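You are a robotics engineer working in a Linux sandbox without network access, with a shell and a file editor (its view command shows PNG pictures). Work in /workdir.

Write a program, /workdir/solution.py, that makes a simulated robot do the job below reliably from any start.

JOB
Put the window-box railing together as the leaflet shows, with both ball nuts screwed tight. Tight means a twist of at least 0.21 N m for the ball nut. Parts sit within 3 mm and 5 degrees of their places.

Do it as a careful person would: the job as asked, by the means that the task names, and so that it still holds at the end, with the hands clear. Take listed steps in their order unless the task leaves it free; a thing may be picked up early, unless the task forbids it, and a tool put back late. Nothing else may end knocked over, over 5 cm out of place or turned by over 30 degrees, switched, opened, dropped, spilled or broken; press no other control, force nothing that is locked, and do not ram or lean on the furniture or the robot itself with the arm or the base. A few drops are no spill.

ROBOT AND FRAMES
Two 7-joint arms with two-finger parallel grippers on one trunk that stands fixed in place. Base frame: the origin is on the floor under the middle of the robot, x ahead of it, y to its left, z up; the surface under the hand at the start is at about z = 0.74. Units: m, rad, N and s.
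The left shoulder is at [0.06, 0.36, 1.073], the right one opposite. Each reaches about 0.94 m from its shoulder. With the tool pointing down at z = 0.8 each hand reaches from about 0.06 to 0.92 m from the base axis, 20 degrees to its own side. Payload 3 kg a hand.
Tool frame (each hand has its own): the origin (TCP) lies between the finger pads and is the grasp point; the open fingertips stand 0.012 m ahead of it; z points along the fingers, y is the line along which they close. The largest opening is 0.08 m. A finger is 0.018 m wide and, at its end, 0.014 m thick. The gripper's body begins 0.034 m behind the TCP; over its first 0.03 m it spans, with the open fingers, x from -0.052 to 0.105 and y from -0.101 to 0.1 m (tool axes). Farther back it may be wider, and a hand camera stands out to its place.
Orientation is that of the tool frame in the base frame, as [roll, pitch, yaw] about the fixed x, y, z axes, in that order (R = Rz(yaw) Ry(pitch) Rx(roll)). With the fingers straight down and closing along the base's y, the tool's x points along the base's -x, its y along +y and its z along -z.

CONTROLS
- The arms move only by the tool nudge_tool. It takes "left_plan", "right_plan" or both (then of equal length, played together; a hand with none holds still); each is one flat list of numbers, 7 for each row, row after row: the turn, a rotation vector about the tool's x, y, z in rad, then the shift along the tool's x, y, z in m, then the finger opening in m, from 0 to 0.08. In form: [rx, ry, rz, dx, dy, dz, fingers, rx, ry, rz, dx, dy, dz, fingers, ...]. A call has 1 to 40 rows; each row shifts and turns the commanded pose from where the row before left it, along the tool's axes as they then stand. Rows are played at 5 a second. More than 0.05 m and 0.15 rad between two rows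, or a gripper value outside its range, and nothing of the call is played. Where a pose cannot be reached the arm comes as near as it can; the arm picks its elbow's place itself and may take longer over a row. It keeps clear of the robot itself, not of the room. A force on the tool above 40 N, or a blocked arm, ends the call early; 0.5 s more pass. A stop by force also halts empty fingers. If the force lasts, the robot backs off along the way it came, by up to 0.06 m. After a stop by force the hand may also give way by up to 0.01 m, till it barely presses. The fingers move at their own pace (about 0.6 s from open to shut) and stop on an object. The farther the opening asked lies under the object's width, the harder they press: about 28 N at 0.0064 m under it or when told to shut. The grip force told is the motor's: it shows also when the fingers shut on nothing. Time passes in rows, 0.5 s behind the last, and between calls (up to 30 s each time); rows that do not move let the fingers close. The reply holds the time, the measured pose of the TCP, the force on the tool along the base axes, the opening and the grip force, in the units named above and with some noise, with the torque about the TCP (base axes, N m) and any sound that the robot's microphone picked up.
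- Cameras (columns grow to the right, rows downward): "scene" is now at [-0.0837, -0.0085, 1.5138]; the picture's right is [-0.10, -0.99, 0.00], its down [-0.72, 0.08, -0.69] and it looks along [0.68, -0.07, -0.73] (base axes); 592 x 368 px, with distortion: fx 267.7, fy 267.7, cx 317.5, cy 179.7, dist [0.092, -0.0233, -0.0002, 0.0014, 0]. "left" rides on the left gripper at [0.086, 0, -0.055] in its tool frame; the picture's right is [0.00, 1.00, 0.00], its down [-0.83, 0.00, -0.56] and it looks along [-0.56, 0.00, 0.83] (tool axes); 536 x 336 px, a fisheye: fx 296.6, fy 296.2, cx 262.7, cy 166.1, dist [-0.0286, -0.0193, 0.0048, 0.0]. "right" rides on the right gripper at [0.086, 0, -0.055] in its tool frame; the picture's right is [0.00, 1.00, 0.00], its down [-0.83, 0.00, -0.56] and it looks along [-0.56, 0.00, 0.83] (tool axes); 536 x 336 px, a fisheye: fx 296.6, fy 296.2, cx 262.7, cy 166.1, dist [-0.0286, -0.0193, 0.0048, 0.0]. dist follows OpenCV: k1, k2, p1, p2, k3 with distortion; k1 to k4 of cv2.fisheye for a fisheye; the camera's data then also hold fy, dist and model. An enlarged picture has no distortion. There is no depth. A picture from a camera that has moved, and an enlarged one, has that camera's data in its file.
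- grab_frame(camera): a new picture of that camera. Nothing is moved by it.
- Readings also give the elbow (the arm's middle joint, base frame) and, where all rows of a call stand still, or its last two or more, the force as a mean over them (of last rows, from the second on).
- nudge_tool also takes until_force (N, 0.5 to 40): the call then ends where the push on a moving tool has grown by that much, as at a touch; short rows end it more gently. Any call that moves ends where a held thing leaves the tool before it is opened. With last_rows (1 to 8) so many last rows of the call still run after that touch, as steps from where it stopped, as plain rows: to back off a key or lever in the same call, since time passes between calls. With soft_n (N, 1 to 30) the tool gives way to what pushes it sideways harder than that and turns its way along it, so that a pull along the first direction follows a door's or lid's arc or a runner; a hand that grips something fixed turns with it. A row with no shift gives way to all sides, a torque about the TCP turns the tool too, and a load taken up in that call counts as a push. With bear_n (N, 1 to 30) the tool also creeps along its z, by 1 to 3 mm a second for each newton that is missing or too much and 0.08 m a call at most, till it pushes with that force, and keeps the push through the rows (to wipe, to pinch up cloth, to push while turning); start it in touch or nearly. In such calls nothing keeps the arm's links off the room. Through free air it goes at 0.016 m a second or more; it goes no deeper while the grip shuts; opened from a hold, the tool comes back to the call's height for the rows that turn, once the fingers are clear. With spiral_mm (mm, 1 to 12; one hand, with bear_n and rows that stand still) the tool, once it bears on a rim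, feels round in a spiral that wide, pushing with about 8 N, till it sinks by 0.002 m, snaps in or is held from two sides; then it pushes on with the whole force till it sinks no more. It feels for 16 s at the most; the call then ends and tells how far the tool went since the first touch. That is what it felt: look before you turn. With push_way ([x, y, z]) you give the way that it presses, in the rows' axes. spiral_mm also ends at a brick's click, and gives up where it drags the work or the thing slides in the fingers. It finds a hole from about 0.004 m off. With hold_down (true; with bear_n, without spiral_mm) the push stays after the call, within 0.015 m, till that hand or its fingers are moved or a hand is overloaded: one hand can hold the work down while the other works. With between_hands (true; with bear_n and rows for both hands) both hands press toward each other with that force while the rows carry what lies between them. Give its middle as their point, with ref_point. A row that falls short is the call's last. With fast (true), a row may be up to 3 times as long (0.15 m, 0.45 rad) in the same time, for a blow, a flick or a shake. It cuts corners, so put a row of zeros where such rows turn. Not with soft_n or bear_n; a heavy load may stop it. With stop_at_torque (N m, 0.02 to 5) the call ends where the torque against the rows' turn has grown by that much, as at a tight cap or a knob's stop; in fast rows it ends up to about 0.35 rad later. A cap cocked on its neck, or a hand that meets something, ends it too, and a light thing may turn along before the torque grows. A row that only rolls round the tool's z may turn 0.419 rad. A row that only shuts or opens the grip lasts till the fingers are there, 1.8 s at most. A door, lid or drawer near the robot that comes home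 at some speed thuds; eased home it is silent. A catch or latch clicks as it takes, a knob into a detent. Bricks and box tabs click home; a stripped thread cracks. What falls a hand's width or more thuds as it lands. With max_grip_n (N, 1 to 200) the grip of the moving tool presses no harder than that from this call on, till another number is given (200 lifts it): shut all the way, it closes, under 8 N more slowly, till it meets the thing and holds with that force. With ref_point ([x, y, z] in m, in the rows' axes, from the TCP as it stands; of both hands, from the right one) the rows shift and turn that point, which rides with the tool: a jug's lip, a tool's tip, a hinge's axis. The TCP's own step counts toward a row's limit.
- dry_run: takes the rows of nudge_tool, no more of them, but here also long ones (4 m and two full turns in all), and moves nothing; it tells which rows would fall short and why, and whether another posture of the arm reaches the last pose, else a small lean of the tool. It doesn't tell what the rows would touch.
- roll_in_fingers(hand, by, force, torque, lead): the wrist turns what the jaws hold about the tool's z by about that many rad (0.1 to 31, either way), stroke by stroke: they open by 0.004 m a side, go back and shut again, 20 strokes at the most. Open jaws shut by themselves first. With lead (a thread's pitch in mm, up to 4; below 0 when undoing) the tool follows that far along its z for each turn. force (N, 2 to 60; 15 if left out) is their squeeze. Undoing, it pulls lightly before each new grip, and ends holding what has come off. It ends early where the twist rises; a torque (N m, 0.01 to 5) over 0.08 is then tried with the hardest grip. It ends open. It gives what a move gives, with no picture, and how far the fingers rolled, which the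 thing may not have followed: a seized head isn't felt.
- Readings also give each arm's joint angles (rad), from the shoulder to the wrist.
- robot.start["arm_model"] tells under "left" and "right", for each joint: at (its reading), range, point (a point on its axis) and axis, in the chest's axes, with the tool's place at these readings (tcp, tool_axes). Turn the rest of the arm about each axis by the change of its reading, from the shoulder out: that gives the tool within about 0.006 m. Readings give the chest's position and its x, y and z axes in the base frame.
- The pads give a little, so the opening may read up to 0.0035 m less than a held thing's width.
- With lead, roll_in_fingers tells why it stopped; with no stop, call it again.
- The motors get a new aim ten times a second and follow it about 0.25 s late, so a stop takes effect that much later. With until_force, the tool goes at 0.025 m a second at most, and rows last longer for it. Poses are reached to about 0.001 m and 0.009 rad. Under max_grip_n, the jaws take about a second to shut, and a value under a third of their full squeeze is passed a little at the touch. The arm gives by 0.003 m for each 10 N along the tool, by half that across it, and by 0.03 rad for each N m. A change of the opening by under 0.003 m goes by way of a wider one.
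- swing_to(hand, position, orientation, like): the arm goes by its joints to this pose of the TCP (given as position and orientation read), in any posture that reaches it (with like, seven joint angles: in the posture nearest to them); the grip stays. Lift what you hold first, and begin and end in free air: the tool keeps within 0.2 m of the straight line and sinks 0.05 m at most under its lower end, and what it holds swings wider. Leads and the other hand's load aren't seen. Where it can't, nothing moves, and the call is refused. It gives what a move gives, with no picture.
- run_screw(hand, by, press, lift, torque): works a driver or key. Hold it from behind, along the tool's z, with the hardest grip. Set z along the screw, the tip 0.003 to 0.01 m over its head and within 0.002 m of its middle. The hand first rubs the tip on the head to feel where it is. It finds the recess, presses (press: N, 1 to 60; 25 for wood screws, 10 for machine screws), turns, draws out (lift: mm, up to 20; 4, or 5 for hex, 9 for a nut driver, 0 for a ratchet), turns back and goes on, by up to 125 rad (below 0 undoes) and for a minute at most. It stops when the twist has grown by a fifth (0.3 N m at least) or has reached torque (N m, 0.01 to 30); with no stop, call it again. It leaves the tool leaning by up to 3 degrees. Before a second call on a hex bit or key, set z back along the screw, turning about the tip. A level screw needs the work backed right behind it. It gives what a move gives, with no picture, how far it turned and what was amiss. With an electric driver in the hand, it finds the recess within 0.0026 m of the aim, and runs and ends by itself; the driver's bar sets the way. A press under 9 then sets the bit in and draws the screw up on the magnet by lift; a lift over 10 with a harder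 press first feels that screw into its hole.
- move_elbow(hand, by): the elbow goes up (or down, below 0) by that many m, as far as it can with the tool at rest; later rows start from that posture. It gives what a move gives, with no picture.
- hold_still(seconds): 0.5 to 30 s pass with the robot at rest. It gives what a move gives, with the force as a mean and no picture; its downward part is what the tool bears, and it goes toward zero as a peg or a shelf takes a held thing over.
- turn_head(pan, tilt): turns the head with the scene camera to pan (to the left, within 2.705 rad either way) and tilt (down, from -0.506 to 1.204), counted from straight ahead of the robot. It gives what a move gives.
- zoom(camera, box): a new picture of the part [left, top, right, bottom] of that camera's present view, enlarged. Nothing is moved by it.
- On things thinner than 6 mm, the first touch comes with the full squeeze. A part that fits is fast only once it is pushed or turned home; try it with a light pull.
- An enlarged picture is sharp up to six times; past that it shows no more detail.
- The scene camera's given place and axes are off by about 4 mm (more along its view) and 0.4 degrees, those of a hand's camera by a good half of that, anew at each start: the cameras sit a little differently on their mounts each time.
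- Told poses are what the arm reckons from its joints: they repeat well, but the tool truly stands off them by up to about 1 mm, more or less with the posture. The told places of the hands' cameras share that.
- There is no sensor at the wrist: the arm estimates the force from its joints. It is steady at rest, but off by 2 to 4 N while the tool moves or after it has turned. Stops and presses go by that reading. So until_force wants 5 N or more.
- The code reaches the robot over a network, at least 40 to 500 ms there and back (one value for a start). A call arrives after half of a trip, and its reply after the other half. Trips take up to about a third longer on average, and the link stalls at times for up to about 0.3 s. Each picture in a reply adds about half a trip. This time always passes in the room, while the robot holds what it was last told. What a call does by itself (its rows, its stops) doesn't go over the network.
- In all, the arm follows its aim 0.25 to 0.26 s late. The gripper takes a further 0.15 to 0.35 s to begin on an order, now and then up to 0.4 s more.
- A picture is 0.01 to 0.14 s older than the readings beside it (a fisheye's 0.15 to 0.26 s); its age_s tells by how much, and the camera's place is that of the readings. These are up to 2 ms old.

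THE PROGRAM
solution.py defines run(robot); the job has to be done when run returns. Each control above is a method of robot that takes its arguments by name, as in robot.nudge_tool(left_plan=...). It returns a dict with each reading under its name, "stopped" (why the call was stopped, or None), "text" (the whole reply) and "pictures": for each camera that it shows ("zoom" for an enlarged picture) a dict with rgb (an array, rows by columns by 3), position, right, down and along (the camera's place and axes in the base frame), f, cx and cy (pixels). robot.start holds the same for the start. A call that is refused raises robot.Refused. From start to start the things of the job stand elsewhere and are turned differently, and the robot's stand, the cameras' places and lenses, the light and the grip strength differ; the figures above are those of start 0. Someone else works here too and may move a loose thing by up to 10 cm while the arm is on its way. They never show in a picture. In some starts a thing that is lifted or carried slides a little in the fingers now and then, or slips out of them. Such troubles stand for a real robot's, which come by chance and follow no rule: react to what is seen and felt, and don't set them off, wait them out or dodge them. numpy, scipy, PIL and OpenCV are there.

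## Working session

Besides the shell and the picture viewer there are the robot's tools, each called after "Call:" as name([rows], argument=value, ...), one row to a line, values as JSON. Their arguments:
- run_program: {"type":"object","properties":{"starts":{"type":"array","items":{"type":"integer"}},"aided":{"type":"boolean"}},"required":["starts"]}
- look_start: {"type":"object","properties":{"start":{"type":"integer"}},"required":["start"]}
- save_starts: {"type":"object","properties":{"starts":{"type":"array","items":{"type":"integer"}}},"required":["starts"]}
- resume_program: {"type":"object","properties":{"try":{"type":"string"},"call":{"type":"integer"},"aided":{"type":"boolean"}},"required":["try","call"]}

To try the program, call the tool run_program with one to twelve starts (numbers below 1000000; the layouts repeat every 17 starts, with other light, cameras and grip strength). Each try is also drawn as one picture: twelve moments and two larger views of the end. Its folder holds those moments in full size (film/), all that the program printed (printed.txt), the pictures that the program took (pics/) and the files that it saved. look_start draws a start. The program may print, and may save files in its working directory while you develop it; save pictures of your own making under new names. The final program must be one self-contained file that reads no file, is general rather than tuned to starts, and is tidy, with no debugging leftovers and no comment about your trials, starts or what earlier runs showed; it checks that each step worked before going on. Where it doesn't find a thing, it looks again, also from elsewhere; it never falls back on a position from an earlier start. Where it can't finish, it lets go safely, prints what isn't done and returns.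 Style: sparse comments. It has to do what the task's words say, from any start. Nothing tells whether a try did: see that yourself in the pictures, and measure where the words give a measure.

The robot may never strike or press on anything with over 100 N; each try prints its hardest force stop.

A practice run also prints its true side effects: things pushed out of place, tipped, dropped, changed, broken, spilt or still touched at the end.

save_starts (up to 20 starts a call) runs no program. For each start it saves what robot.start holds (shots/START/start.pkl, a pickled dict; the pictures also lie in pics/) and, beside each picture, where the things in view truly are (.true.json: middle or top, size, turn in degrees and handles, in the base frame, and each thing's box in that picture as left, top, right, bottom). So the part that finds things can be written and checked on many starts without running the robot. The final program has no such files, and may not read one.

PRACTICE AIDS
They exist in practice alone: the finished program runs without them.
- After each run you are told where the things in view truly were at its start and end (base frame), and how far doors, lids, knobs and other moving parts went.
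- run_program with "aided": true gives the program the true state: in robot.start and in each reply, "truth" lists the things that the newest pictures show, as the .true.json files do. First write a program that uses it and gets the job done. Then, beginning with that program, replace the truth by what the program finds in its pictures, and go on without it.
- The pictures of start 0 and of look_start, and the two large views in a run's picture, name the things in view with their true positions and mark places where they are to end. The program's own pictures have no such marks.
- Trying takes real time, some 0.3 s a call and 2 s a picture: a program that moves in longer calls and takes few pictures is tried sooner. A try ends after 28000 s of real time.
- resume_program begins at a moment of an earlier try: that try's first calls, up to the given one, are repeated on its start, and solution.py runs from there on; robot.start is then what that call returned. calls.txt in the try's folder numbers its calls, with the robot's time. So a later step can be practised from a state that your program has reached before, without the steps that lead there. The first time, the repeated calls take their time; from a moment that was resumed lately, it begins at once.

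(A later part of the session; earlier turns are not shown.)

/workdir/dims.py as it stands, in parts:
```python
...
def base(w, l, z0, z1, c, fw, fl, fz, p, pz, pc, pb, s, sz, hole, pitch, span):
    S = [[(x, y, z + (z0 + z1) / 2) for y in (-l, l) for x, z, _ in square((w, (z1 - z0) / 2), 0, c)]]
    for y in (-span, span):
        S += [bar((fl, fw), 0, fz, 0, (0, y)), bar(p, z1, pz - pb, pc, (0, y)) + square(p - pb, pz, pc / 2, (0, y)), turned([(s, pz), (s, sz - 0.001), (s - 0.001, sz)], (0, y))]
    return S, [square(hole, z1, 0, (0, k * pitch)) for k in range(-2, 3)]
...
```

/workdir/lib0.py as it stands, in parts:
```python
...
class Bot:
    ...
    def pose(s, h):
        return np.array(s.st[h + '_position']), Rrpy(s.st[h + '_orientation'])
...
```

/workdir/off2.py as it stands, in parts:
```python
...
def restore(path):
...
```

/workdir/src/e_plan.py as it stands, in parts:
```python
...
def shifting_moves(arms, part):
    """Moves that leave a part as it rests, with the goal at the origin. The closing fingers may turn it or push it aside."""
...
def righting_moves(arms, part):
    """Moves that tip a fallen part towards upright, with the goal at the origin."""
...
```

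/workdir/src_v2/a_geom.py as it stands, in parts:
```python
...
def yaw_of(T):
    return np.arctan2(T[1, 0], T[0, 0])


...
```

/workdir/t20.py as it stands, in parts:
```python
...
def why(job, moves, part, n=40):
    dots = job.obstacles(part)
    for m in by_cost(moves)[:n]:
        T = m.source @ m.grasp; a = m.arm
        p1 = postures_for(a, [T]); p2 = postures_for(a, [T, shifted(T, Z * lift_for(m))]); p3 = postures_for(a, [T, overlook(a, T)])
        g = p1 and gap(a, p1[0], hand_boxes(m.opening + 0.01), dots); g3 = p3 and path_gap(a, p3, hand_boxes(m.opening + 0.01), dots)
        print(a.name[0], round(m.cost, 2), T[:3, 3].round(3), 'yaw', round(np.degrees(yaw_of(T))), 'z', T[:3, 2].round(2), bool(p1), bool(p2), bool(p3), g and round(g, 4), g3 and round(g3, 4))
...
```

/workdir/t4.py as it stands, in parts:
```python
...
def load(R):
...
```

```bash
cd /workdir && cat off.py off2.py t20.py t21.py lg.py mk.py exp9.py exp10.py; python3 -c "
import pickle,cv2,glob
for f in sorted(glob.glob('runs/027_start28/v0[0-3]*.pkl'))[::4]:
    d=pickle.load(open(f,'rb')); print(f, cv2.imdecode(d['png'],1).shape)
"; df -h /workdir | tail -1; du -sh runs
```

```text
import pickle, glob, json, sys, time, os
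from PIL import Image
for _f in sorted(glob.glob('/workdir/src/*.py')): exec(compile(open(_f).read(), _f, 'exec'))
class Fake:
    def __init__(s, n): s.start = pickle.load(open(f'/workdir/shots/{n % 17}/start.pkl', 'rb'))
def loadv(f, mount=None):
    z = pickle.load(open(f, 'rb'))
    if 'png' in z: z['rgb'] = cv2.imdecode(z['png'], 1)
    v = View(z, z.get('mount') if mount is None else mount); v.z = z; v.name = os.path.basename(f)[:-4]
    if 'tool' in z: v.tool = z['tool']; v.hand = v.blockers = [(finger_shape(z['width']), v.tool)]
    return v
def draw(views, items, out, cols=3, size=536, gam=0.7):
    ims = []
    for k, v in enumerate(views):
        im = (255 * (v.rgb / 255.) ** gam).astype(np.uint8)
        for shape, T in (items(k) if callable(items) else items):
            P, uv, n = v.lines(shape, T, 4 * max(1, 536 / size) / v.scale(apply(T, shape.corners)))
            for u in uv: cv2.circle(im, tuple((u * 16).astype(int)), 8, (255, 0, 0), -1, cv2.LINE_AA, 4)
        c = np.zeros((size, size, 3), np.uint8); s = size / max(im.shape[:2]); im = cv2.resize(im, None, fx=s, fy=s, interpolation=cv2.INTER_AREA); c[:im.shape[0], :im.shape[1]] = im[:size, :size]
        cv2.putText(c, getattr(v, 'name', ''), (4, 14), 0, 0.45, (255, 255, 0), 1); ims.append(c)
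    while len(ims) % cols: ims.append(ims[0] * 0)
    Image.fromarray(np.vstack([np.hstack(ims[i:i + cols]) for i in range(0, len(ims), cols)])).save(out)
def truth(n):
    T = {}
    for c in ('scene', 'left', 'right'):
        for t in json.load(open(f'/workdir/shots/{n % 17}/pics/000_{c}.true.json'))['things']: T[(t['name'], tuple(t['centre']))] = t
    return list(T.values())
from off import *
import zlib
np.set_printoptions(suppress=True, linewidth=200)
def restore(path):
    st = pickle.loads(zlib.decompress(open(path, 'rb').read())); job = Job.__new__(Job); job.robot = None; job.arms = []; job.__dict__.update(st['rest'])
    for d in st['arms']:
        a = Arm.__new__(Arm); a.__dict__.update(d); a.robot = None; a.held = None; job.arms.append(a)
    th = lambda t: t and Thing(*t)
    job.base, job.rack, job.leaflet = th(st['base']), th(st['rack']), th(st['leaflet']); job.loose = [th(t) for t in st['loose']]
    job.fitted = {k: th(t) for k, t in st['fitted'].items()}; job.bare = st['bare'] * 1.0
    job.grasps, job.doubts = [], []
    if getattr(job, 'table', None) is None: job.table = np.ones(CELLS, bool)
    job.shore = cv2.distanceTransform(job.table.astype(np.uint8), cv2.DIST_L2, 3) * CELL
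    return job
from off2 import *
job = restore('runs/022_start4/s0280.state'); job.grasps = []
def why(job, moves, part, n=40):
    dots = job.obstacles(part)
    for m in by_cost(moves)[:n]:
        T = m.source @ m.grasp; a = m.arm
        p1 = postures_for(a, [T]); p2 = postures_for(a, [T, shifted(T, Z * lift_for(m))]); p3 = postures_for(a, [T, overlook(a, T)])
        g = p1 and gap(a, p1[0], hand_boxes(m.opening + 0.01), dots); g3 = p3 and path_gap(a, p3, hand_boxes(m.opening + 0.01), dots)
        print(a.name[0], round(m.cost, 2), T[:3, 3].round(3), 'yaw', round(np.degrees(yaw_of(T))), 'z', T[:3, 2].round(2), bool(p1), bool(p2), bool(p3), g and round(g, 4), g3 and round(g3, 4))
if __name__ == '__main__':
    print(job.base.pose[:3, 3], job.leaflet.pose[:3, 3], yaw_of(job.leaflet.pose))
    part = [p for p in job.loose if p.kind == 'picket'][0]
    puts = ways_to_fit(job.arms, 'picket', job.place('picket', 0.112, 'entry'), job.obstacles(part))
    why(job, [m for m in fitting_moves(puts, part) if m.arm.name == 'left'], part)
    why(job, [m for m in shifting_moves(job.arms, part) if m.arm.name == 'left'], part, 30)
from off2 import *
job = restore(sys.argv[1]); job.grasps = []
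job.fit = lambda m, y: print('fit', m.arm.name, m.cost, (m.source @ m.grasp).round(2))
job.carry = lambda m, there: print('carry', m.arm.name, m.cost, (m.source @ m.grasp).round(2), there.middle, m.opening)
kind, y = next((k, y) for k in KIT for y in KIT[k].places if (k, y) not in job.fitted); print(kind, y); t = time.time()
job.advance(kind, y); print(time.time() - t)
import sys, re
f, a, b = sys.argv[1], int(sys.argv[2]), int(sys.argv[3]); n = 0; ref = 0
for l in open(f'/workdir/runs/{f}/log.txt'):
    m = re.match(r'  #(\d+)', l)
    if m: n = int(m.group(1))
    if a <= n <= b:
        if 'REFUSED' in l:
            ref += 1
            if ref > 1: continue
        elif m and 'nudge' not in l: ref = 0
        if l.startswith(('     STOPPED', 'STATE')) or (l.startswith('     truth') and 't' not in sys.argv[4:]): continue
        if m and 'q' in sys.argv[4:] and not ('stopped' in l or 'heard' in l or 'REFUSED' in l): continue
        l = re.sub(r' M\[.*?\]', '', l) if 'm' not in sys.argv[4:] else l
        l = re.sub(r"stopped in row (\d+) \(\w+ hand\): (.{25}).*", r'STOP\1 \2', l).replace("'until_force': ", 'uf').replace("'max_grip_n': ", 'g').replace(', ', ',').replace('nudge ', '').replace('np.float64', '')
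        print(re.sub(r' +', ' ', l.strip())[:190])
import sys, glob, base64
s = ''.join(open(f).read() for f in sorted(glob.glob('/workdir/src/*.py')))
if 'final' not in sys.argv:
    s += open('/workdir/dbg.py').read()
    for a in sys.argv[1:]:
        s += f"\nRESUME = {base64.b64encode(open(a, 'rb').read())!r}\n" if a.endswith('.state') else open(a).read()
open('/workdir/solution.py', 'w').write(s); compile(s, 'solution.py', 'exec')

_rng = np.random.default_rng(); _S['drop'] = None
_take0, _call0, _swing0 = Job.take, Arm.call, Arm.swing
def _inj_take(self, move):
    _S['drop'] = None; _take0(self, move)
    p = 0 if move.part.fallen else {'picket': 0.4, 'rail': 0.3}.get(move.part.kind, 0.1)
    if _rng.random() < p: _S['drop'] = int(_rng.integers(0, 5))
def _inj_call(self, control, **k):
    if self.held and _S['drop'] is not None and control in ('nudge_tool', 'swing_to'):
        _S['drop'] -= 1
        if _S['drop'] < 0:
            _S['drop'] = None; LOG('INJECT', self.held.kind, np.round(self.pose[:3, 3], 3)); _N.append('drop')
            return _call0(self, 'nudge_tool', **{self.name + '_plan': [0, 0, 0, 0, 0, 0, self.width + 0.012] * 3 + [0] * 28})
    return _call0(self, control, **k)
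Job.take, Arm.call = _inj_take, _inj_call
def _assemble(self):
    self.survey()
    for kind in KIT:
        for y in KIT[kind].places:
            if kind in ('picket collar', 'finial') and ('picket', y) not in self.fitted: continue
            if kind in ('ball nut', 'finial') and ('rail', 0.0) not in self.fitted: continue
            try: self.complete(kind, y)
            except (Trouble, SystemError) as e: _N.append(f'GAVE UP {kind} {e};'); _T.clear(); self.free_hands(); break
Job.assemble = _assemble

def _assemble(self):
    kind, y = next((k, y) for k in KIT for y in KIT[k].places if (k, y) not in self.fitted)
    self.complete(kind, y)
Job.assemble = _assemble
Job.finish = lambda self: None
runs/027_start28/v001_survey_view.pkl (536, 536, 3)
runs/027_start28/v005_survey_view.pkl (536, 536, 3)
runs/027_start28/v009_get_bearings.pkl (536, 536, 3)
runs/027_start28/v013_survey_view.pkl (536, 536, 3)
runs/027_start28/v017_get_bearings.pkl (536, 536, 3)
runs/027_start28/v021_survey_view.pkl (536, 536, 3)
runs/027_start28/v025_seated.pkl (536, 536, 3)
runs/027_start28/v029_aim.pkl (536, 536, 3)
runs/027_start28/v033_aim.pkl (536, 536, 3)
runs/027_start28/v037_survey_view.pkl (536, 536, 3)
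/dev/vda        252G  4.1G   78G   6% /
2.6G	runs
```

```bash
cd /workdir && python3 lg.py 027_start28 425 515 | cut -c1-260
```

```text
#425 1013.7 r 1 p[0.5852,0.0003,0.9997] w0.0499 F[-1.4,2.1,0.3] q[-0.0,2.1,-0.8,0.5,-1.9] ['stops so far: 2,the hardest at 65 N']
#426 1018.8 swing r p[0.5698,-0.5369,0.9999] w0.0499 F[0.1,-1.9,-0.5] q[-0.1,2.0,0.4,1.2,0.8] ['stops so far: 2,the hardest at 65 N']
#427 1020.1 r 1 p[0.5705,-0.5366,0.9604] w0.0499 F[-0.5,-1.1,-0.2] q[-0.0,2.1,0.4,1.1,0.8] ['stops so far: 2,the hardest at 65 N']
fit v077_aim settle picket collar d[0.3,0.5,-0.0,0.0,0.0,-0.4] s 0.88 like 0.75 cl 0.92
#430 1025.1 r 6 p[0.5636,-0.4672,0.8018] w0.0458 F[-0.6,-0.6,0.0] q[0.1,2.2,0.6,0.7,0.7] ['stops so far: 2,the hardest at 65 N']
#431 1028.5 r 3 {uf8} p[0.5631,-0.4466,0.7569] w0.0458 F[0.1,0.6,-0.7] q[0.1,2.2,0.6,0.6,0.7] ['stops so far: 2,the hardest at 65 N']
#432 1031.0 r 2 {g200} p[0.5629,-0.4463,0.7573] w0.0252 F[-0.6,-1.4,1.0] q[0.1,2.2,0.6,0.6,0.7] ['stops so far: 2,the hardest at 65 N']
#433 1032.4 r 1 p[0.5632,-0.446,0.7715] w0.0252 F[-0.3,0.0,-1.2] q[0.1,2.2,0.6,0.7,0.7] ['stops so far: 2,the hardest at 65 N']
insert
INJECT picket collar [ 0.563 -0.446 0.772]
#434 1038.1 r 7 p[0.5633,-0.4463,0.7717] w0.0 F[0.8,-0.3,-0.6] q[0.1,2.2,0.6,0.7,0.7] ['stops so far: 2,the hardest at 65 N']
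TROUBLE a picket collar slipped out of the fingers
recover
#435 1040.2 r 2 {g200} p[0.5634,-0.4463,0.7717] w0.0504 F[1.0,-0.2,-1.1] q[0.1,2.2,0.6,0.7,0.7] ['stops so far: 2,the hardest at 65 N']
look_round
#436 1042.8 swing r p[0.5171,-0.4465,1.0706] w0.0504 F[0.0,1.6,-1.1] q[0.0,2.1,-0.1,1.4,-0.2] ['stops so far: 2,the hardest at 65 N']
inspect picket collar [ 0.5635 -0.4448 0.7484] yaw 4 tilt 0
fit v079_inspect settle picket collar d[-0.4,-0.3,-0.0,0.0,-0.0,-48.4] s 0.98 like 0.78 cl 0.90
fit v079_inspect settle picket collar d[0.3,-0.9,-0.0,-0.0,-0.0,-87.9] s 0.35 like 0.49 cl 0.58
fit v079_inspect settle picket collar d[-0.3,0.4,-0.0,-0.0,0.0,23.2] s 0.48 like 0.76 cl 0.78
fit v079_inspect settle picket collar d[-0.3,-0.5,-0.0,0.0,0.0,-49.5] s 0.48 like 0.75 cl 0.87
-> 0.98 picket collar [ 0.5631 -0.445 0.7484] yaw 5 tilt 0 [-0. -0. 1.]
missing {}
picket collar [ 0.5631 -0.445 0.7484] yaw 5 tilt 0
advance picket collar 0.056
take picket collar [ 0.5631 -0.445 0.7484] yaw 5 tilt 0 right cost 1.20 open 0.046 hand yaw 95 z [-0.04 0.52 -0.85] > yaw -0 z [ 0.52 -0. -0.85] at [0.591 0.056 0.954]
#440 1054.9 swing r p[0.5722,-0.555,0.9339] w0.0504 F[-0.6,1.1,0.3] q[-0.0,2.0,0.5,1.2,0.7] ['stops so far: 2,the hardest at 65 N']
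fit v080_aim settle picket collar d[0.1,-0.2,-0.0,0.0,0.0,-2.4] s 0.87 like 0.78 cl 0.92
#443 1059.9 r 6 p[0.566,-0.4739,0.7997] w0.0466 F[0.1,-0.2,0.9] q[0.1,2.1,0.6,0.9,0.6] ['stops so far: 2,the hardest at 65 N']
#444 1063.1 r 3 {uf8} p[0.5626,-0.4474,0.7559] w0.0466 F[0.4,0.3,0.1] q[0.1,2.1,0.7,0.8,0.6] ['stops so far: 2,the hardest at 65 N']
#445 1064.4 r 1 {uf8} p[0.5636,-0.4474,0.7572] w0.0466 F[-0.8,0.0,-1.3] q[0.1,2.1,0.7,0.8,0.6] ['stops so far: 2,the hardest at 65 N']
#446 1067.0 r 2 {g200} p[0.5634,-0.4473,0.7571] w0.0252 F[-0.6,-0.6,-1.7] q[0.1,2.1,0.7,0.8,0.6] ['stops so far: 2,the hardest at 65 N']
#447 1068.6 r 2 p[0.5636,-0.447,0.7727] w0.0252 F[-0.4,1.0,-4.3] q[0.1,2.1,0.7,0.8,0.6] ['stops so far: 2,the hardest at 65 N']
insert
#448 1074.2 r 6 p[0.5642,-0.4486,1.0398] w0.0252 F[-0.6,-0.3,-2.7] q[0.0,2.1,0.5,1.3,0.9] ['stops so far: 2,the hardest at 65 N']
#449 1079.4 swing r p[0.5885,0.0557,1.0399] w0.0252 F[-1.7,1.7,-3.2] q[0.1,2.0,-0.7,0.6,-1.9] ['stops so far: 2,the hardest at 65 N']
#450 1081.3 r 1 p[0.5889,0.0554,0.996] w0.0252 F[-1.4,2.9,-1.0] q[0.0,2.0,-0.7,0.5,-1.9] ['stops so far: 2,the hardest at 65 N']
fit v081_sight measure picket collar d[0.1,-0.3,-2.1,12.2,-0.2,-0.1] s 0.96 like 0.00 cl 0.81
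fit v081_sight measure picket collar d[0.1,-0.2,0.8,11.6,-0.3,-0.1] s 0.95 like 0.00 cl 0.81
fit v081_sight sight picket d[-0.4,0.4,-0.0,3.0,-15.3,3.6] s 0.95 like 0.00 cl 0.72
#453 1085.5 r 1 p[0.5848,0.0566,0.9766] w0.0252 F[-1.6,3.0,-1.1] q[-0.0,2.0,-0.8,0.5,-1.8] ['stops so far: 2,the hardest at 65 N']
#454 1086.8 r 1 p[0.5848,0.0554,0.9764] w0.0252 F[-2.4,3.4,-0.2] q[-0.0,2.0,-0.8,0.5,-1.8] ['stops so far: 2,the hardest at 65 N']
#455 1090.0 r 10 {uf10} p[0.5843,0.0552,0.9304] w0.0252 F[1.1,-1.2,-2.1] q[-0.1,2.0,-0.9,0.4,-1.7] ['stops so far: 2,the hardest at 65 N']
lower
#456 1091.5 r 2 {g5} p[0.5845,0.0552,0.9298] w0.0259 F[1.1,-1.0,-1.9] q[-0.1,2.0,-0.9,0.4,-1.7] ['stops so far: 2,the hardest at 65 N']
#457 1098.2 r 28 p[0.5776,0.0551,0.9181] w0.0259 F[2.3,-0.8,-1.5] q[-0.3,2.0,-2.0,0.7,-0.6] ['stops so far: 2,the hardest at 65 N']
#458 1103.8 r 12 {uf12,g10} p[0.5794,0.0557,0.8067] w0.0259 F[6.7,-0.3,3.7] q[-0.3,1.9,-2.0,0.8,-0.4] ['stops so far: 2,the hardest at 65 N']
#459 1106.0 r 2 {g200} p[0.5794,0.0561,0.8066] w0.037 F[0.8,1.1,1.3] q[-0.3,1.9,-2.0,0.8,-0.4] ['stops so far: 2,the hardest at 65 N']
#460 1107.5 r 2 p[0.5257,0.0556,0.8266] w0.037 F[0.3,-0.3,0.1] q[-0.3,2.1,-2.0,0.8,-0.4] ['stops so far: 2,the hardest at 65 N']
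seated picket collar 0.056
fit v082_seated seated picket collar d[-0.6,0.4,-1.5,0.0,0.0,2.0] s 0.93 like 0.00 cl 0.77
-> picket collar [0.5901 0.0563 0.7924] yaw 0 tilt 0
advance picket collar 0.112
take picket collar [ 0.5205 -0.1151 0.7484] yaw -90 tilt 0 right cost 1.51 open 0.036 hand yaw -0 z [ 0.52 -0. -0.85] > yaw -0 z [ 0.52 -0. -0.85] at [0.591 0.112 0.954]
#463 1114.4 swing r p[0.4097,-0.1155,0.9335] w0.037 F[1.4,1.3,-0.7] q[0.0,2.8,-1.3,0.3,-1.4] ['stops so far: 2,the hardest at 65 N']
fit v083_aim settle picket collar d[-0.0,0.2,-0.0,0.0,-0.0,-3.2] s 0.88 like 0.51 cl 0.86
#466 1119.3 r 6 p[0.4933,-0.1147,0.7992] w0.037 F[1.0,0.5,0.6] q[0.0,2.3,-2.0,0.3,-0.7] ['stops so far: 2,the hardest at 65 N']
#467 1122.2 r 3 {uf8} p[0.5122,-0.1141,0.7692] w0.037 F[-1.1,-0.1,1.4] q[0.0,2.3,-2.1,0.3,-0.7] ['stops so far: 2,the hardest at 65 N',"STOP3 the force on the tool cha
#468 1123.7 r 1 {uf8} p[0.5126,-0.114,0.7691] w0.037 F[0.1,-1.1,0.6] q[0.0,2.3,-2.1,0.3,-0.7] ['stops so far: 2,the hardest at 65 N',"STOP1 the force on the tool cha
#469 1125.2 r 2 {g200} p[0.5127,-0.114,0.7692] w0.037 F[1.0,-1.0,-0.6] q[0.0,2.3,-2.1,0.3,-0.7] ['stops so far: 2,the hardest at 65 N']
#470 1127.8 r 7 p[0.4108,-0.115,0.9326] w0.037 F[0.8,-1.3,-0.6] q[0.0,2.8,-1.3,0.3,-1.4] ['stops so far: 2,the hardest at 65 N']
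TROUBLE the grasp missed a picket collar
recover
look_round
#471 1131.7 swing r p[0.4758,-0.1156,1.0699] w0.037 F[2.1,-3.0,-0.8] q[0.1,2.1,0.1,1.4,0.4] ['stops so far: 2,the hardest at 65 N']
inspect picket collar [ 0.5042 -0.176 0.7484] yaw 15 tilt 180
fit v085_inspect settle picket collar d[0.1,0.5,0.0,-0.0,0.0,6.8] s 0.49 like 0.61 cl 0.40
fit v085_inspect settle picket collar d[-0.0,0.6,0.0,0.0,-0.0,-89.2] s 0.37 like 0.36 cl 0.45
fit v085_inspect settle picket collar d[-0.3,0.6,-0.0,-0.0,-0.0,-40.2] s 0.35 like 0.61 cl 0.45
fit v085_inspect settle picket collar d[0.1,-1.2,0.0,0.0,0.0,6.9] s 0.51 like 0.61 cl 0.63
-> 0.51 picket collar [ 0.5058 -0.1757 0.7484] yaw 15 tilt 180 [-0. 0. -1.]
missing {}
picket collar [ 0.5058 -0.1757 0.7484] yaw 15 tilt 180
advance picket collar 0.112
carry picket collar [ 0.5058 -0.1757 0.7484] yaw 15 tilt 180 left cost 0.74 open 0.046 hand yaw -165 z [ 0. 0. -1.] > yaw 90 z [ 0. -0. -1.] at [0.446 0.27 0.757] picket collar [0.4458 0.27 
take picket collar [ 0.5058 -0.1757 0.7484] yaw 15 tilt 180 left cost 0.74 open 0.046 hand yaw -165 z [ 0. 0. -1.] > yaw 90 z [ 0. -0. -1.] at [0.446 0.27 0.757]
#475 1154.8 swing r p[0.2996,-0.6202,1.1501] w0.037 F[1.4,-2.6,-0.4] q[0.0,2.5,0.0,1.3,-0.2] ['stops so far: 2,the hardest at 65 N']
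#476 1158.9 swing l p[0.5055,-0.1757,0.9997] w0.037 F[0.8,0.1,0.4] q[0.0,1.5,-0.0,1.1,1.2] ['stops so far: 2,the hardest at 65 N']
fit v086_aim settle picket collar d[0.7,0.7,-0.0,0.0,-0.0,2.0] s 0.73 like 0.33 cl 0.64
#479 1164.0 l 7 p[0.5074,-0.1765,0.8041] w0.0458 F[-1.6,-1.7,1.3] q[0.0,1.6,-0.0,0.8,1.2] ['stops so far: 2,the hardest at 65 N']
#480 1167.0 l 3 {uf8} p[0.5065,-0.177,0.7667] w0.0458 F[1.0,2.1,0.7] q[0.0,1.5,-0.0,0.7,1.2] ['stops so far: 2,the hardest at 65 N',"STOP3 the force on the tool cha
#481 1168.7 l 1 {uf8} p[0.5064,-0.1772,0.7667] w0.0458 F[0.4,1.5,-0.3] q[0.0,1.5,-0.0,0.7,1.2] ['stops so far: 2,the hardest at 65 N',"STOP1 the force on the tool cha
#482 1170.2 l 2 {g200} p[0.5066,-0.1772,0.7667] w0.0458 F[-1.2,1.2,-0.8] q[0.0,1.5,-0.0,0.7,1.2] ['stops so far: 2,the hardest at 65 N']
#483 1172.9 l 8 p[0.5059,-0.1773,1.0003] w0.0458 F[0.4,-0.1,-1.3] q[0.0,1.5,-0.0,1.1,1.2] ['stops so far: 2,the hardest at 65 N']
TROUBLE the grasp missed a picket collar
recover
look_round
#484 1176.9 swing l p[0.2994,0.6197,1.1496] w0.0458 F[0.8,-1.7,-0.8] q[0.0,2.5,0.0,1.3,-0.2] ['stops so far: 2,the hardest at 65 N']
#485 1180.5 swing r p[0.4604,-0.177,1.07] w0.037 F[1.0,-3.2,0.2] q[0.0,2.2,0.1,1.4,0.3] ['stops so far: 2,the hardest at 65 N']
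inspect picket collar [ 0.5062 -0.1767 0.7484] yaw 15 tilt 180
fit v088_inspect settle picket collar d[1.0,1.2,0.0,-0.0,0.0,9.3] s 0.52 like 0.63 cl 0.38
fit v088_inspect settle picket collar d[1.0,-0.4,-0.0,0.0,-0.0,43.8] s 0.25 like 0.39 cl 0.33
fit v088_inspect settle picket collar d[0.8,0.4,0.0,0.0,-0.0,-46.3] s 0.25 like 0.58 cl 0.40
fit v088_inspect settle picket collar d[0.6,1.4,-0.0,0.0,-0.0,8.6] s 0.73 like 0.63 cl 0.59
-> 0.73 picket collar [ 0.5068 -0.1767 0.7484] yaw 15 tilt 180 [ 0. 0. -1.]
missing {}
picket collar [ 0.5068 -0.1767 0.7484] yaw 15 tilt 180
advance picket collar 0.112
carry picket collar [ 0.5068 -0.1767 0.7484] yaw 15 tilt 180 right cost 0.80 open 0.046 hand yaw -165 z [ 0.14 0.04 -0.99] > yaw -90 z [ 0. 0.15 -0.99] at [0.446 0.27 0.757] picket collar [0
take picket collar [ 0.5068 -0.1767 0.7484] yaw 15 tilt 180 right cost 0.80 open 0.046 hand yaw -165 z [ 0.14 0.04 -0.99] > yaw -90 z [ 0. 0.15 -0.99] at [0.446 0.27 0.757]
#489 1202.9 swing r p[0.4718,-0.1865,0.9949] w0.037 F[0.8,-2.1,-0.9] q[0.0,2.6,-0.0,0.6,0.1] ['stops so far: 2,the hardest at 65 N']
fit v089_aim settle picket collar d[-0.6,0.3,0.0,-0.0,-0.0,4.2] s 0.63 like 0.49 cl 0.49
#492 1208.3 r 7 p[0.4998,-0.1783,0.8046] w0.0458 F[0.2,-3.3,0.1] q[0.0,2.6,-0.1,0.1,0.2] ['stops so far: 2,the hardest at 65 N']
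#493 1211.3 r 3 {uf8} p[0.5042,-0.178,0.7675] w0.0458 F[-0.8,0.2,-0.2] q[-0.0,2.5,-0.1,0.0,0.2] ['stops so far: 2,the hardest at 65 N',"STOP3 the force on the tool cha
#494 1212.8 r 1 {uf8} p[0.5042,-0.1783,0.7674] w0.0461 F[-0.9,0.2,2.7] q[-0.0,2.5,-0.1,0.0,0.2] ['stops so far: 2,the hardest at 65 N',"STOP1 the force on the tool cha
#495 1214.3 r 2 {g200} p[0.5043,-0.1783,0.7675] w0.0458 F[0.0,-0.5,-0.1] q[-0.0,2.5,-0.1,0.0,0.2] ['stops so far: 2,the hardest at 65 N']
#496 1217.0 r 8 p[0.471,-0.1869,0.9941] w0.0458 F[1.0,-0.2,-0.3] q[0.1,2.6,-0.0,0.6,0.1] ['stops so far: 2,the hardest at 65 N']
TROUBLE the grasp missed a picket collar
recover
look_round
#497 1219.3 swing r p[0.4596,-0.1777,1.0702] w0.0458 F[1.2,-1.8,-1.1] q[0.1,2.2,0.1,1.4,0.3] ['stops so far: 2,the hardest at 65 N']
inspect picket collar [ 0.5066 -0.1765 0.7484] yaw 15 tilt 180
fit v091_inspect settle picket collar d[0.9,-0.2,0.0,-0.0,0.0,10.8] s 0.43 like 0.62 cl 0.40
fit v091_inspect settle picket collar d[1.0,-0.3,-0.0,0.0,-0.0,70.1] s 0.26 like 0.39 cl 0.33
fit v091_inspect settle picket collar d[0.4,0.4,0.0,0.0,-0.0,-33.0] s 0.24 like 0.58 cl 0.41
fit v091_inspect settle picket collar d[0.5,1.5,-0.0,0.0,-0.0,10.0] s 0.71 like 0.62 cl 0.58
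-> 0.71 picket collar [ 0.5072 -0.1765 0.7484] yaw 15 tilt 180 [ 0. 0. -1.]
missing {}
picket collar [ 0.5072 -0.1765 0.7484] yaw 15 tilt 180
advance picket collar 0.112
carry picket collar [ 0.5072 -0.1765 0.7484] yaw 15 tilt 180 left cost 0.82 open 0.051 hand yaw -180 z [ 0. 0. -1.] > yaw 90 z [ 0. -0. -1.] at [0.446 0.27 0.757] picket collar [0.4458 0.27 
take picket collar [ 0.5072 -0.1765 0.7484] yaw 15 tilt 180 left cost 0.82 open 0.051 hand yaw -180 z [ 0. 0. -1.] > yaw 90 z [ 0. -0. -1.] at [0.446 0.27 0.757]
#501 1241.6 swing r p[0.2999,-0.6204,1.15] w0.0458 F[0.7,0.4,0.4] q[0.0,2.5,0.0,1.3,-0.2] ['stops so far: 2,the hardest at 65 N']
#502 1245.8 swing l p[0.5069,-0.1764,0.9995] w0.0458 F[1.5,0.5,-1.0] q[0.0,1.5,-0.0,1.1,0.9] ['stops so far: 2,the hardest at 65 N']
fit v092_aim settle picket collar d[1.1,0.5,0.0,-0.0,0.0,-1.6] s 0.78 like 0.37 cl 0.60
#505 1251.1 l 7 p[0.5077,-0.1775,0.8044] w0.0509 F[-1.8,-0.7,-0.7] q[0.0,1.6,-0.0,0.8,0.9] ['stops so far: 2,the hardest at 65 N']
#506 1254.2 l 3 {uf8} p[0.5071,-0.1774,0.7665] w0.0509 F[3.4,0.0,0.2] q[0.0,1.5,-0.0,0.7,0.9] ['stops so far: 2,the hardest at 65 N',"STOP3 the force on the tool cha
#507 1255.7 l 1 {uf8} p[0.5069,-0.1775,0.7665] w0.0509 F[-0.6,1.9,1.3] q[0.0,1.5,-0.0,0.7,0.9] ['stops so far: 2,the hardest at 65 N',"STOP1 the force on the tool cha
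#508 1257.2 l 2 {g200} p[0.507,-0.1776,0.7666] w0.0509 F[-0.6,1.8,0.3] q[0.0,1.5,-0.0,0.7,0.9] ['stops so far: 2,the hardest at 65 N']
#509 1259.9 l 8 p[0.5063,-0.1766,0.9999] w0.0509 F[-1.0,1.0,-2.0] q[0.0,1.5,-0.0,1.1,0.9] ['stops so far: 2,the hardest at 65 N']
TROUBLE the grasp missed a picket collar
advance rail 0.0
take rail [0.4526 0.0023 0.747 ] yaw -2 tilt 0 left cost 0.16 open 0.050 hand yaw 88 z [-0. 0. -1.] > yaw 90 z [ 0. -0. -1.] at [ 0.591 -0. 0.954]
#510 1263.6 swing l p[0.4533,0.0028,1.0002] w0.0509 F[-1.6,1.6,0.4] q[0.1,2.2,-0.0,0.9,-0.9] ['stops so far: 2,the hardest at 65 N']
fit v093_aim settle rail d[0.0,-0.2,0.0,-0.0,-0.0,1.4] s 0.16 like 0.03 cl 0.14
TROUBLE a rail is not where it was
recover
look_round
#513 1269.6 swing l p[0.4063,-0.0028,1.0698] w0.0509 F[-0.7,0.0,-2.1] q[0.1,2.0,0.2,1.3,0.7] ['stops so far: 2,the hardest at 65 N']
missing {}
rail [ 0.4608 -0.0017 0.747 ] yaw 16 tilt 0
advance rail 0.0
take rail [ 0.4608 -0.0017 0.747 ] yaw 16 tilt 0 left cost 0.39 open 0.050 hand yaw 106 z [ 0. -0. -1.] > yaw 90 z [ 0. -0. -1.] at [ 0.591 -0. 0.954]
```

```bash
cd /workdir && ls runs/027_start20/*.state | tail -12; ls runs/027_start25/*.state | tail -8; grep -n "TROUBLE\|INJECT" runs/027_start20/log.txt | head -30; grep -n "TROUBLE\|INJECT" runs/027_start25/log.txt | tail -20; ls runs/027_start28/v08[3-8]*.jpg
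```

```text
runs/027_start20/s0305.state
runs/027_start20/s0327.state
runs/027_start20/s0352.state
runs/027_start20/s0383.state
runs/027_start20/s0407.state
runs/027_start20/s0424.state
runs/027_start20/s0445.state
runs/027_start20/s0484.state
runs/027_start20/s0515.state
runs/027_start20/s0537.state
runs/027_start20/s0558.state
runs/027_start20/s0579.state
runs/027_start25/s0594.state
runs/027_start25/s0619.state
runs/027_start25/s0641.state
runs/027_start25/s0659.state
runs/027_start25/s0679.state
runs/027_start25/s0683.state
runs/027_start25/s0687.state
runs/027_start25/s0691.state
223:INJECT picket [ 0.589 -0.058  1.001]
270:INJECT picket [0.545 0.135 1.006]
272:TROUBLE a picket slipped out of the fingers
386:TROUBLE no picket can be reached
399:TROUBLE no picket can be reached
411:TROUBLE no picket can be reached
423:TROUBLE no picket can be reached
578:INJECT rail [0.425 0.19  0.833]
580:TROUBLE a rail slipped out of the fingers
110:TROUBLE the grasp missed a post collar
172:INJECT finial [ 0.745 -0.127  0.84 ]
174:TROUBLE a finial slipped out of the fingers
309:INJECT picket [0.823 0.239 1.004]
311:TROUBLE a picket slipped out of the fingers
363:INJECT picket [0.719 0.236 1.005]
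365:TROUBLE a picket slipped out of the fingers
386:INJECT picket [0.667 0.235 1.004]
388:TROUBLE a picket slipped out of the fingers
412:INJECT picket [ 0.64  -0.098  1.005]
425:TROUBLE a picket is not where it was
901:INJECT finial [0.639 0.179 1.006]
903:TROUBLE a finial slipped out of the fingers
945:TROUBLE no finial can be reached
958:TROUBLE no finial can be reached
971:TROUBLE no finial can be reached
984:TROUBLE no finial can be reached
runs/027_start28/v083_aim.jpg
runs/027_start28/v084_survey_view.jpg
runs/027_start28/v085_inspect.jpg
runs/027_start28/v086_aim.jpg
runs/027_start28/v087_survey_view.jpg
runs/027_start28/v088_inspect.jpg
```

```bash
cd /workdir && cat mz.py; ls runs/027_start25/v* | tail -22 | head -12; ls runs/027_start20/v0[45]*.jpg; python3 lg.py 027_start25 655 682 q | cut -c1-200
```

```text
import sys, pickle, numpy as np, cv2, glob
from PIL import Image
def mont(files, out, cols=3, size=536, gam=0.7):
    ims=[]
    for f in files:
        im = pickle.load(open(f,'rb'))['rgb'] if f.endswith('pkl') else np.array(Image.open(f).convert('RGB'))
        im=(255*(im/255.)**gam).astype(np.uint8)
        s=size/max(im.shape[:2])
        if abs(s-1)>1e-3: im=cv2.resize(im,None,fx=s,fy=s,interpolation=cv2.INTER_AREA if s<1 else cv2.INTER_CUBIC)
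        ims.append((f,im))
    H=max(i.shape[0] for f,i in ims); out_=[]
    for f,im in ims:
        c=np.zeros((H,size,3),np.uint8); c[:im.shape[0],:im.shape[1]]=im[:H,:size]
        cv2.putText(c,f.split('/')[-1][:-4],(4,14),0,0.5,(255,255,0),1); out_.append(c)
    while len(out_)%cols: out_.append(out_[0]*0)
    Image.fromarray(np.vstack([np.hstack(out_[i:i+cols]) for i in range(0,len(out_),cols)])).save(out)
if __name__=='__main__':
    mont(sys.argv[4:], sys.argv[1], int(sys.argv[2]), int(sys.argv[3]))
runs/027_start25/v102_survey_view.jpg
runs/027_start25/v102_survey_view.pkl
runs/027_start25/v103_inspect.jpg
runs/027_start25/v103_inspect.pkl
runs/027_start25/v104_aim.jpg
runs/027_start25/v104_aim.pkl
runs/027_start25/v105_sight.jpg
runs/027_start25/v105_sight.pkl
runs/027_start25/v106_seated.jpg
runs/027_start25/v106_seated.pkl
runs/027_start25/v107_survey_view.jpg
runs/027_start25/v107_survey_view.pkl
runs/027_start20/v040_inspect.jpg
runs/027_start20/v041_inspect.jpg
runs/027_start20/v042_survey_view.jpg
runs/027_start20/v043_aim.jpg
runs/027_start20/v044_sight.jpg
runs/027_start20/v045_seated.jpg
runs/027_start20/v046_aim.jpg
runs/027_start20/v047_aim.jpg
runs/027_start20/v048_aim.jpg
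runs/027_start20/v049_survey_view.jpg
runs/027_start20/v050_inspect.jpg
runs/027_start20/v051_inspect.jpg
runs/027_start20/v052_survey_view.jpg
runs/027_start20/v053_inspect.jpg
runs/027_start20/v054_inspect.jpg
runs/027_start20/v055_survey_view.jpg
runs/027_start20/v056_inspect.jpg
runs/027_start20/v057_inspect.jpg
runs/027_start20/v058_aim.jpg
runs/027_start20/v059_sight.jpg
look_round
inspect finial [0.6773 0.1281 0.751 ] yaw 105 tilt 90
fit v103_inspect settle finial d[0.3,-0.2,0.0,0.0,-0.0,-10.6] s 0.52 like 0.38 cl 0.12
fit v103_inspect settle finial d[-0.2,-0.1,0.0,-0.0,-0.0,-17.6] s 0.83 like 0.94 cl 0.83
-> 0.83 finial [0.6772 0.1279 0.751 ] yaw 103 tilt 90 [ 0.97 0.23 -0. ]
missing {}
finial [0.6772 0.1279 0.751 ] yaw 103 tilt 90
advance finial 0.056
take finial [ 0.5702 -0.1438 0.7678] yaw 75 tilt 0 left cost 0.98 open 0.042 hand yaw 165 z [ 0.29 -0.08 -0.96] > yaw 90 z [-0. -0.3 -0.96] at [ 0.64 -0.041 0.954]
fit v104_aim settle finial d[0.1,-0.2,0.0,0.0,-0.0,-53.5] s 0.85 like 0.94 cl 0.88
insert
fit v105_sight measure finial d[-1.0,1.7,-0.4,-7.4,0.3,-0.1] s 0.82 like 0.94 cl 0.71
fit v105_sight measure finial d[-0.4,-1.2,0.2,-9.2,2.3,-0.7] s 0.57 like 0.96 cl 0.50
fit v105_sight sight picket d[0.1,0.0,0.0,-3.6,14.7,-0.7] s 0.67 like 0.73 cl 0.75
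seated finial 0.056
fit v106_seated seated finial d[-0.1,2.7,0.7,-0.0,-0.0,-6.4] s 0.75 like 0.95 cl 0.80
-> finial [ 0.6394 -0.0384 0.958 ] yaw -1 tilt 0
advance finial 0.112
TROUBLE no finial can be reached
recover
look_round
inspect finial [0.6775 0.128 0.751 ] yaw 104 tilt 90
fit v108_inspect settle finial d[-0.8,0.6,0.0,-0.0,0.0,24.1] s 0.49 like 0.73 cl 0.42
fit v108_inspect settle finial d[-0.3,-0.3,0.0,0.0,0.0,-18.5] s 0.83 like 0.96 cl 0.83
-> 0.83 finial [0.6773 0.1278 0.751 ] yaw 103 tilt 90 [ 0.97 0.23 -0. ]
missing {}
finial [0.6773 0.1278 0.751 ] yaw 103 tilt 90
advance finial 0.112
TROUBLE no finial can be reached
recover
look_round
```

```bash
cd /workdir && python3 mz.py /tmp/m.png 3 500 runs/027_start28/v084_survey_view.jpg runs/027_start28/v085_inspect.jpg runs/027_start25/v107_survey_view.jpg runs/027_start20/v049_survey_view.jpg runs/027_start28/v083_aim.jpg runs/027_start25/v103_inspect.jpg
cat > t27.py <<'E'
from t20 import *
job = restore('runs/027_start25/s0679.state')
part = [p for p in job.loose if p.kind == 'finial'][0]
print(job.base.pose[:3,3], job.leaflet.pose[:3,3], yaw_of(job.leaflet.pose), job.rack.middle, part.middle, part.pose[:3,2])
why(job, righting_moves(job.arms, part), part, 30)
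print()
why(job, [m for m in shifting_moves(job.arms, part) if m.arm.name=='left'], part, 40)
E
python3 t27.py
```

```text
[ 0.63933307 -0.09705796  0.74      ] [ 0.86309206 -0.44305621  0.74      ] 0.023130791114819912 [0.72051627 0.23857844 0.76      ] [0.67716589 0.1279436  0.751     ] [ 0.97329859  0.22954271 -0.        ]
l 0.42 [0.673 0.127 0.757] yaw 13 z [-0.4  -0.09 -0.91] True True True -0.0339 -0.0339
l 0.51 [0.673 0.127 0.756] yaw 13 z [-0.29 -0.07 -0.96] True True True -0.0445 -0.0445
r 0.52 [0.673 0.127 0.757] yaw 13 z [-0.4  -0.09 -0.91] False False False None None
l 0.55 [0.674 0.127 0.757] yaw 13 z [-0.51 -0.12 -0.85] True True True -0.012 -0.012
r 0.61 [0.673 0.127 0.756] yaw 13 z [-0.29 -0.07 -0.96] False False False None None
r 0.65 [0.674 0.127 0.757] yaw 13 z [-0.51 -0.12 -0.85] False False False None None
l 0.76 [0.674 0.127 0.757] yaw -167 z [-0.63 -0.15 -0.76] True True False 0.0 None
l 0.85 [0.674 0.127 0.757] yaw -167 z [-0.73 -0.17 -0.66] False False False None None
r 0.86 [0.674 0.127 0.757] yaw -167 z [-0.63 -0.15 -0.76] False False False None None
r 0.95 [0.674 0.127 0.757] yaw -167 z [-0.73 -0.17 -0.66] False False False None None

l 0.0 [0.677 0.128 0.755] yaw 13 z [-0. -0. -1.] True True True -0.0223 -0.0223
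l 0.0 [0.677 0.128 0.755] yaw -167 z [ 0.  0. -1.] True True True -0.0223 -0.0223
l 0.23 [0.678 0.128 0.755] yaw 13 z [-0.15 -0.03 -0.99] True True True -0.0372 -0.0372
l 0.23 [0.677 0.128 0.755] yaw 13 z [ 0.15  0.03 -0.99] True True True -0.037 -0.037
l 0.23 [0.677 0.128 0.755] yaw -167 z [ 0.15  0.03 -0.99] True True True -0.037 -0.037
l 0.23 [0.678 0.128 0.755] yaw -167 z [-0.15 -0.03 -0.99] True True True -0.0373 -0.0373
l 0.45 [0.678 0.128 0.756] yaw 13 z [-0.29 -0.07 -0.96] True True True -0.0445 -0.0445
l 0.45 [0.676 0.128 0.756] yaw 13 z [ 0.29  0.07 -0.96] True True True -0.0434 -0.0434
l 0.45 [0.676 0.128 0.756] yaw -167 z [ 0.29  0.07 -0.96] True True True -0.0434 -0.0434
l 0.45 [0.678 0.128 0.756] yaw -167 z [-0.29 -0.07 -0.96] True True True -0.0445 -0.0445
l 0.6 [0.666 0.125 0.755] yaw 13 z [-0. -0. -1.] True True True -0.03 -0.03
l 0.6 [0.666 0.125 0.755] yaw -167 z [ 0.  0. -1.] True True True -0.03 -0.03
l 0.6 [0.688 0.13  0.755] yaw 13 z [-0. -0. -1.] True True True -0.0197 -0.0197
l 0.6 [0.688 0.13  0.755] yaw -167 z [ 0.  0. -1.] True True True -0.0197 -0.0197
l 0.63 [0.679 0.128 0.757] yaw 13 z [-0.4  -0.09 -0.91] True True True -0.031 -0.031
l 0.63 [0.676 0.128 0.757] yaw 13 z [ 0.4   0.09 -0.91] True True True -0.0378 -0.0378
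l 0.63 [0.676 0.128 0.757] yaw -167 z [ 0.4   0.09 -0.91] True True True -0.0378 -0.0378
l 0.63 [0.679 0.128 0.757] yaw -167 z [-0.4  -0.09 -0.91] True True True -0.031 -0.031
l 0.69 [0.677 0.128 0.755] yaw 28 z [-0. -0. -1.] True True True -0.0223 -0.0223
l 0.69 [0.677 0.128 0.755] yaw -152 z [ 0.  0. -1.] True True True -0.0223 -0.0223
l 0.69 [0.677 0.128 0.755] yaw 178 z [ 0. -0. -1.] True True True -0.0223 -0.0223
l 0.69 [0.677 0.128 0.755] yaw -2 z [-0.  0. -1.] True True True -0.0223 -0.0223
l 0.8 [0.677 0.128 0.755] yaw 43 z [-0. -0. -1.] True True True -0.0223 -0.0223
l 0.8 [0.677 0.128 0.755] yaw -137 z [ 0.  0. -1.] True True True -0.0223 -0.0223
l 0.8 [0.677 0.128 0.755] yaw 163 z [ 0. -0. -1.] True True True -0.0223 -0.0223
l 0.8 [0.677 0.128 0.755] yaw -17 z [-0.  0. -1.] True True True -0.0223 -0.0223
l 0.83 [0.667 0.126 0.755] yaw 13 z [-0.15 -0.03 -0.99] True True True -0.0288 -0.0288
l 0.83 [0.666 0.125 0.755] yaw 13 z [ 0.15  0.03 -0.99] True True True -0.0396 -0.0396
l 0.83 [0.666 0.125 0.755] yaw -167 z [ 0.15  0.03 -0.99] True True True -0.0396 -0.0396
l 0.83 [0.667 0.126 0.755] yaw -167 z [-0.15 -0.03 -0.99] True True True -0.0289 -0.0289
l 0.83 [0.679 0.128 0.757] yaw 13 z [-0.51 -0.12 -0.85] True True True -0.0074 -0.0074
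l 0.83 [0.675 0.127 0.757] yaw 13 z [ 0.51  0.12 -0.85] True True True -0.029 -0.029
l 0.83 [0.689 0.131 0.755] yaw 13 z [-0.15 -0.03 -0.99] True True True -0.0452 -0.0452
l 0.83 [0.687 0.13  0.755] yaw 13 z [ 0.15  0.03 -0.99] True True True -0.0326 -0.0326
l 0.83 [0.675 0.127 0.757] yaw -167 z [ 0.51  0.12 -0.85] True True True -0.029 -0.029
l 0.83 [0.679 0.128 0.757] yaw -167 z [-0.51 -0.12 -0.85] True True True -0.0074 -0.0074
l 0.83 [0.687 0.13  0.755] yaw -167 z [ 0.15  0.03 -0.99] True True True -0.0326 -0.0326
l 0.83 [0.689 0.131 0.755] yaw -167 z [-0.15 -0.03 -0.99] True True True -0.0453 -0.0453
l 0.88 [0.677 0.128 0.755] yaw 58 z [-0. -0. -1.] True True True -0.0223 -0.0223
l 0.88 [0.677 0.128 0.755] yaw -122 z [ 0.  0. -1.] True True True -0.0223 -0.0223
```

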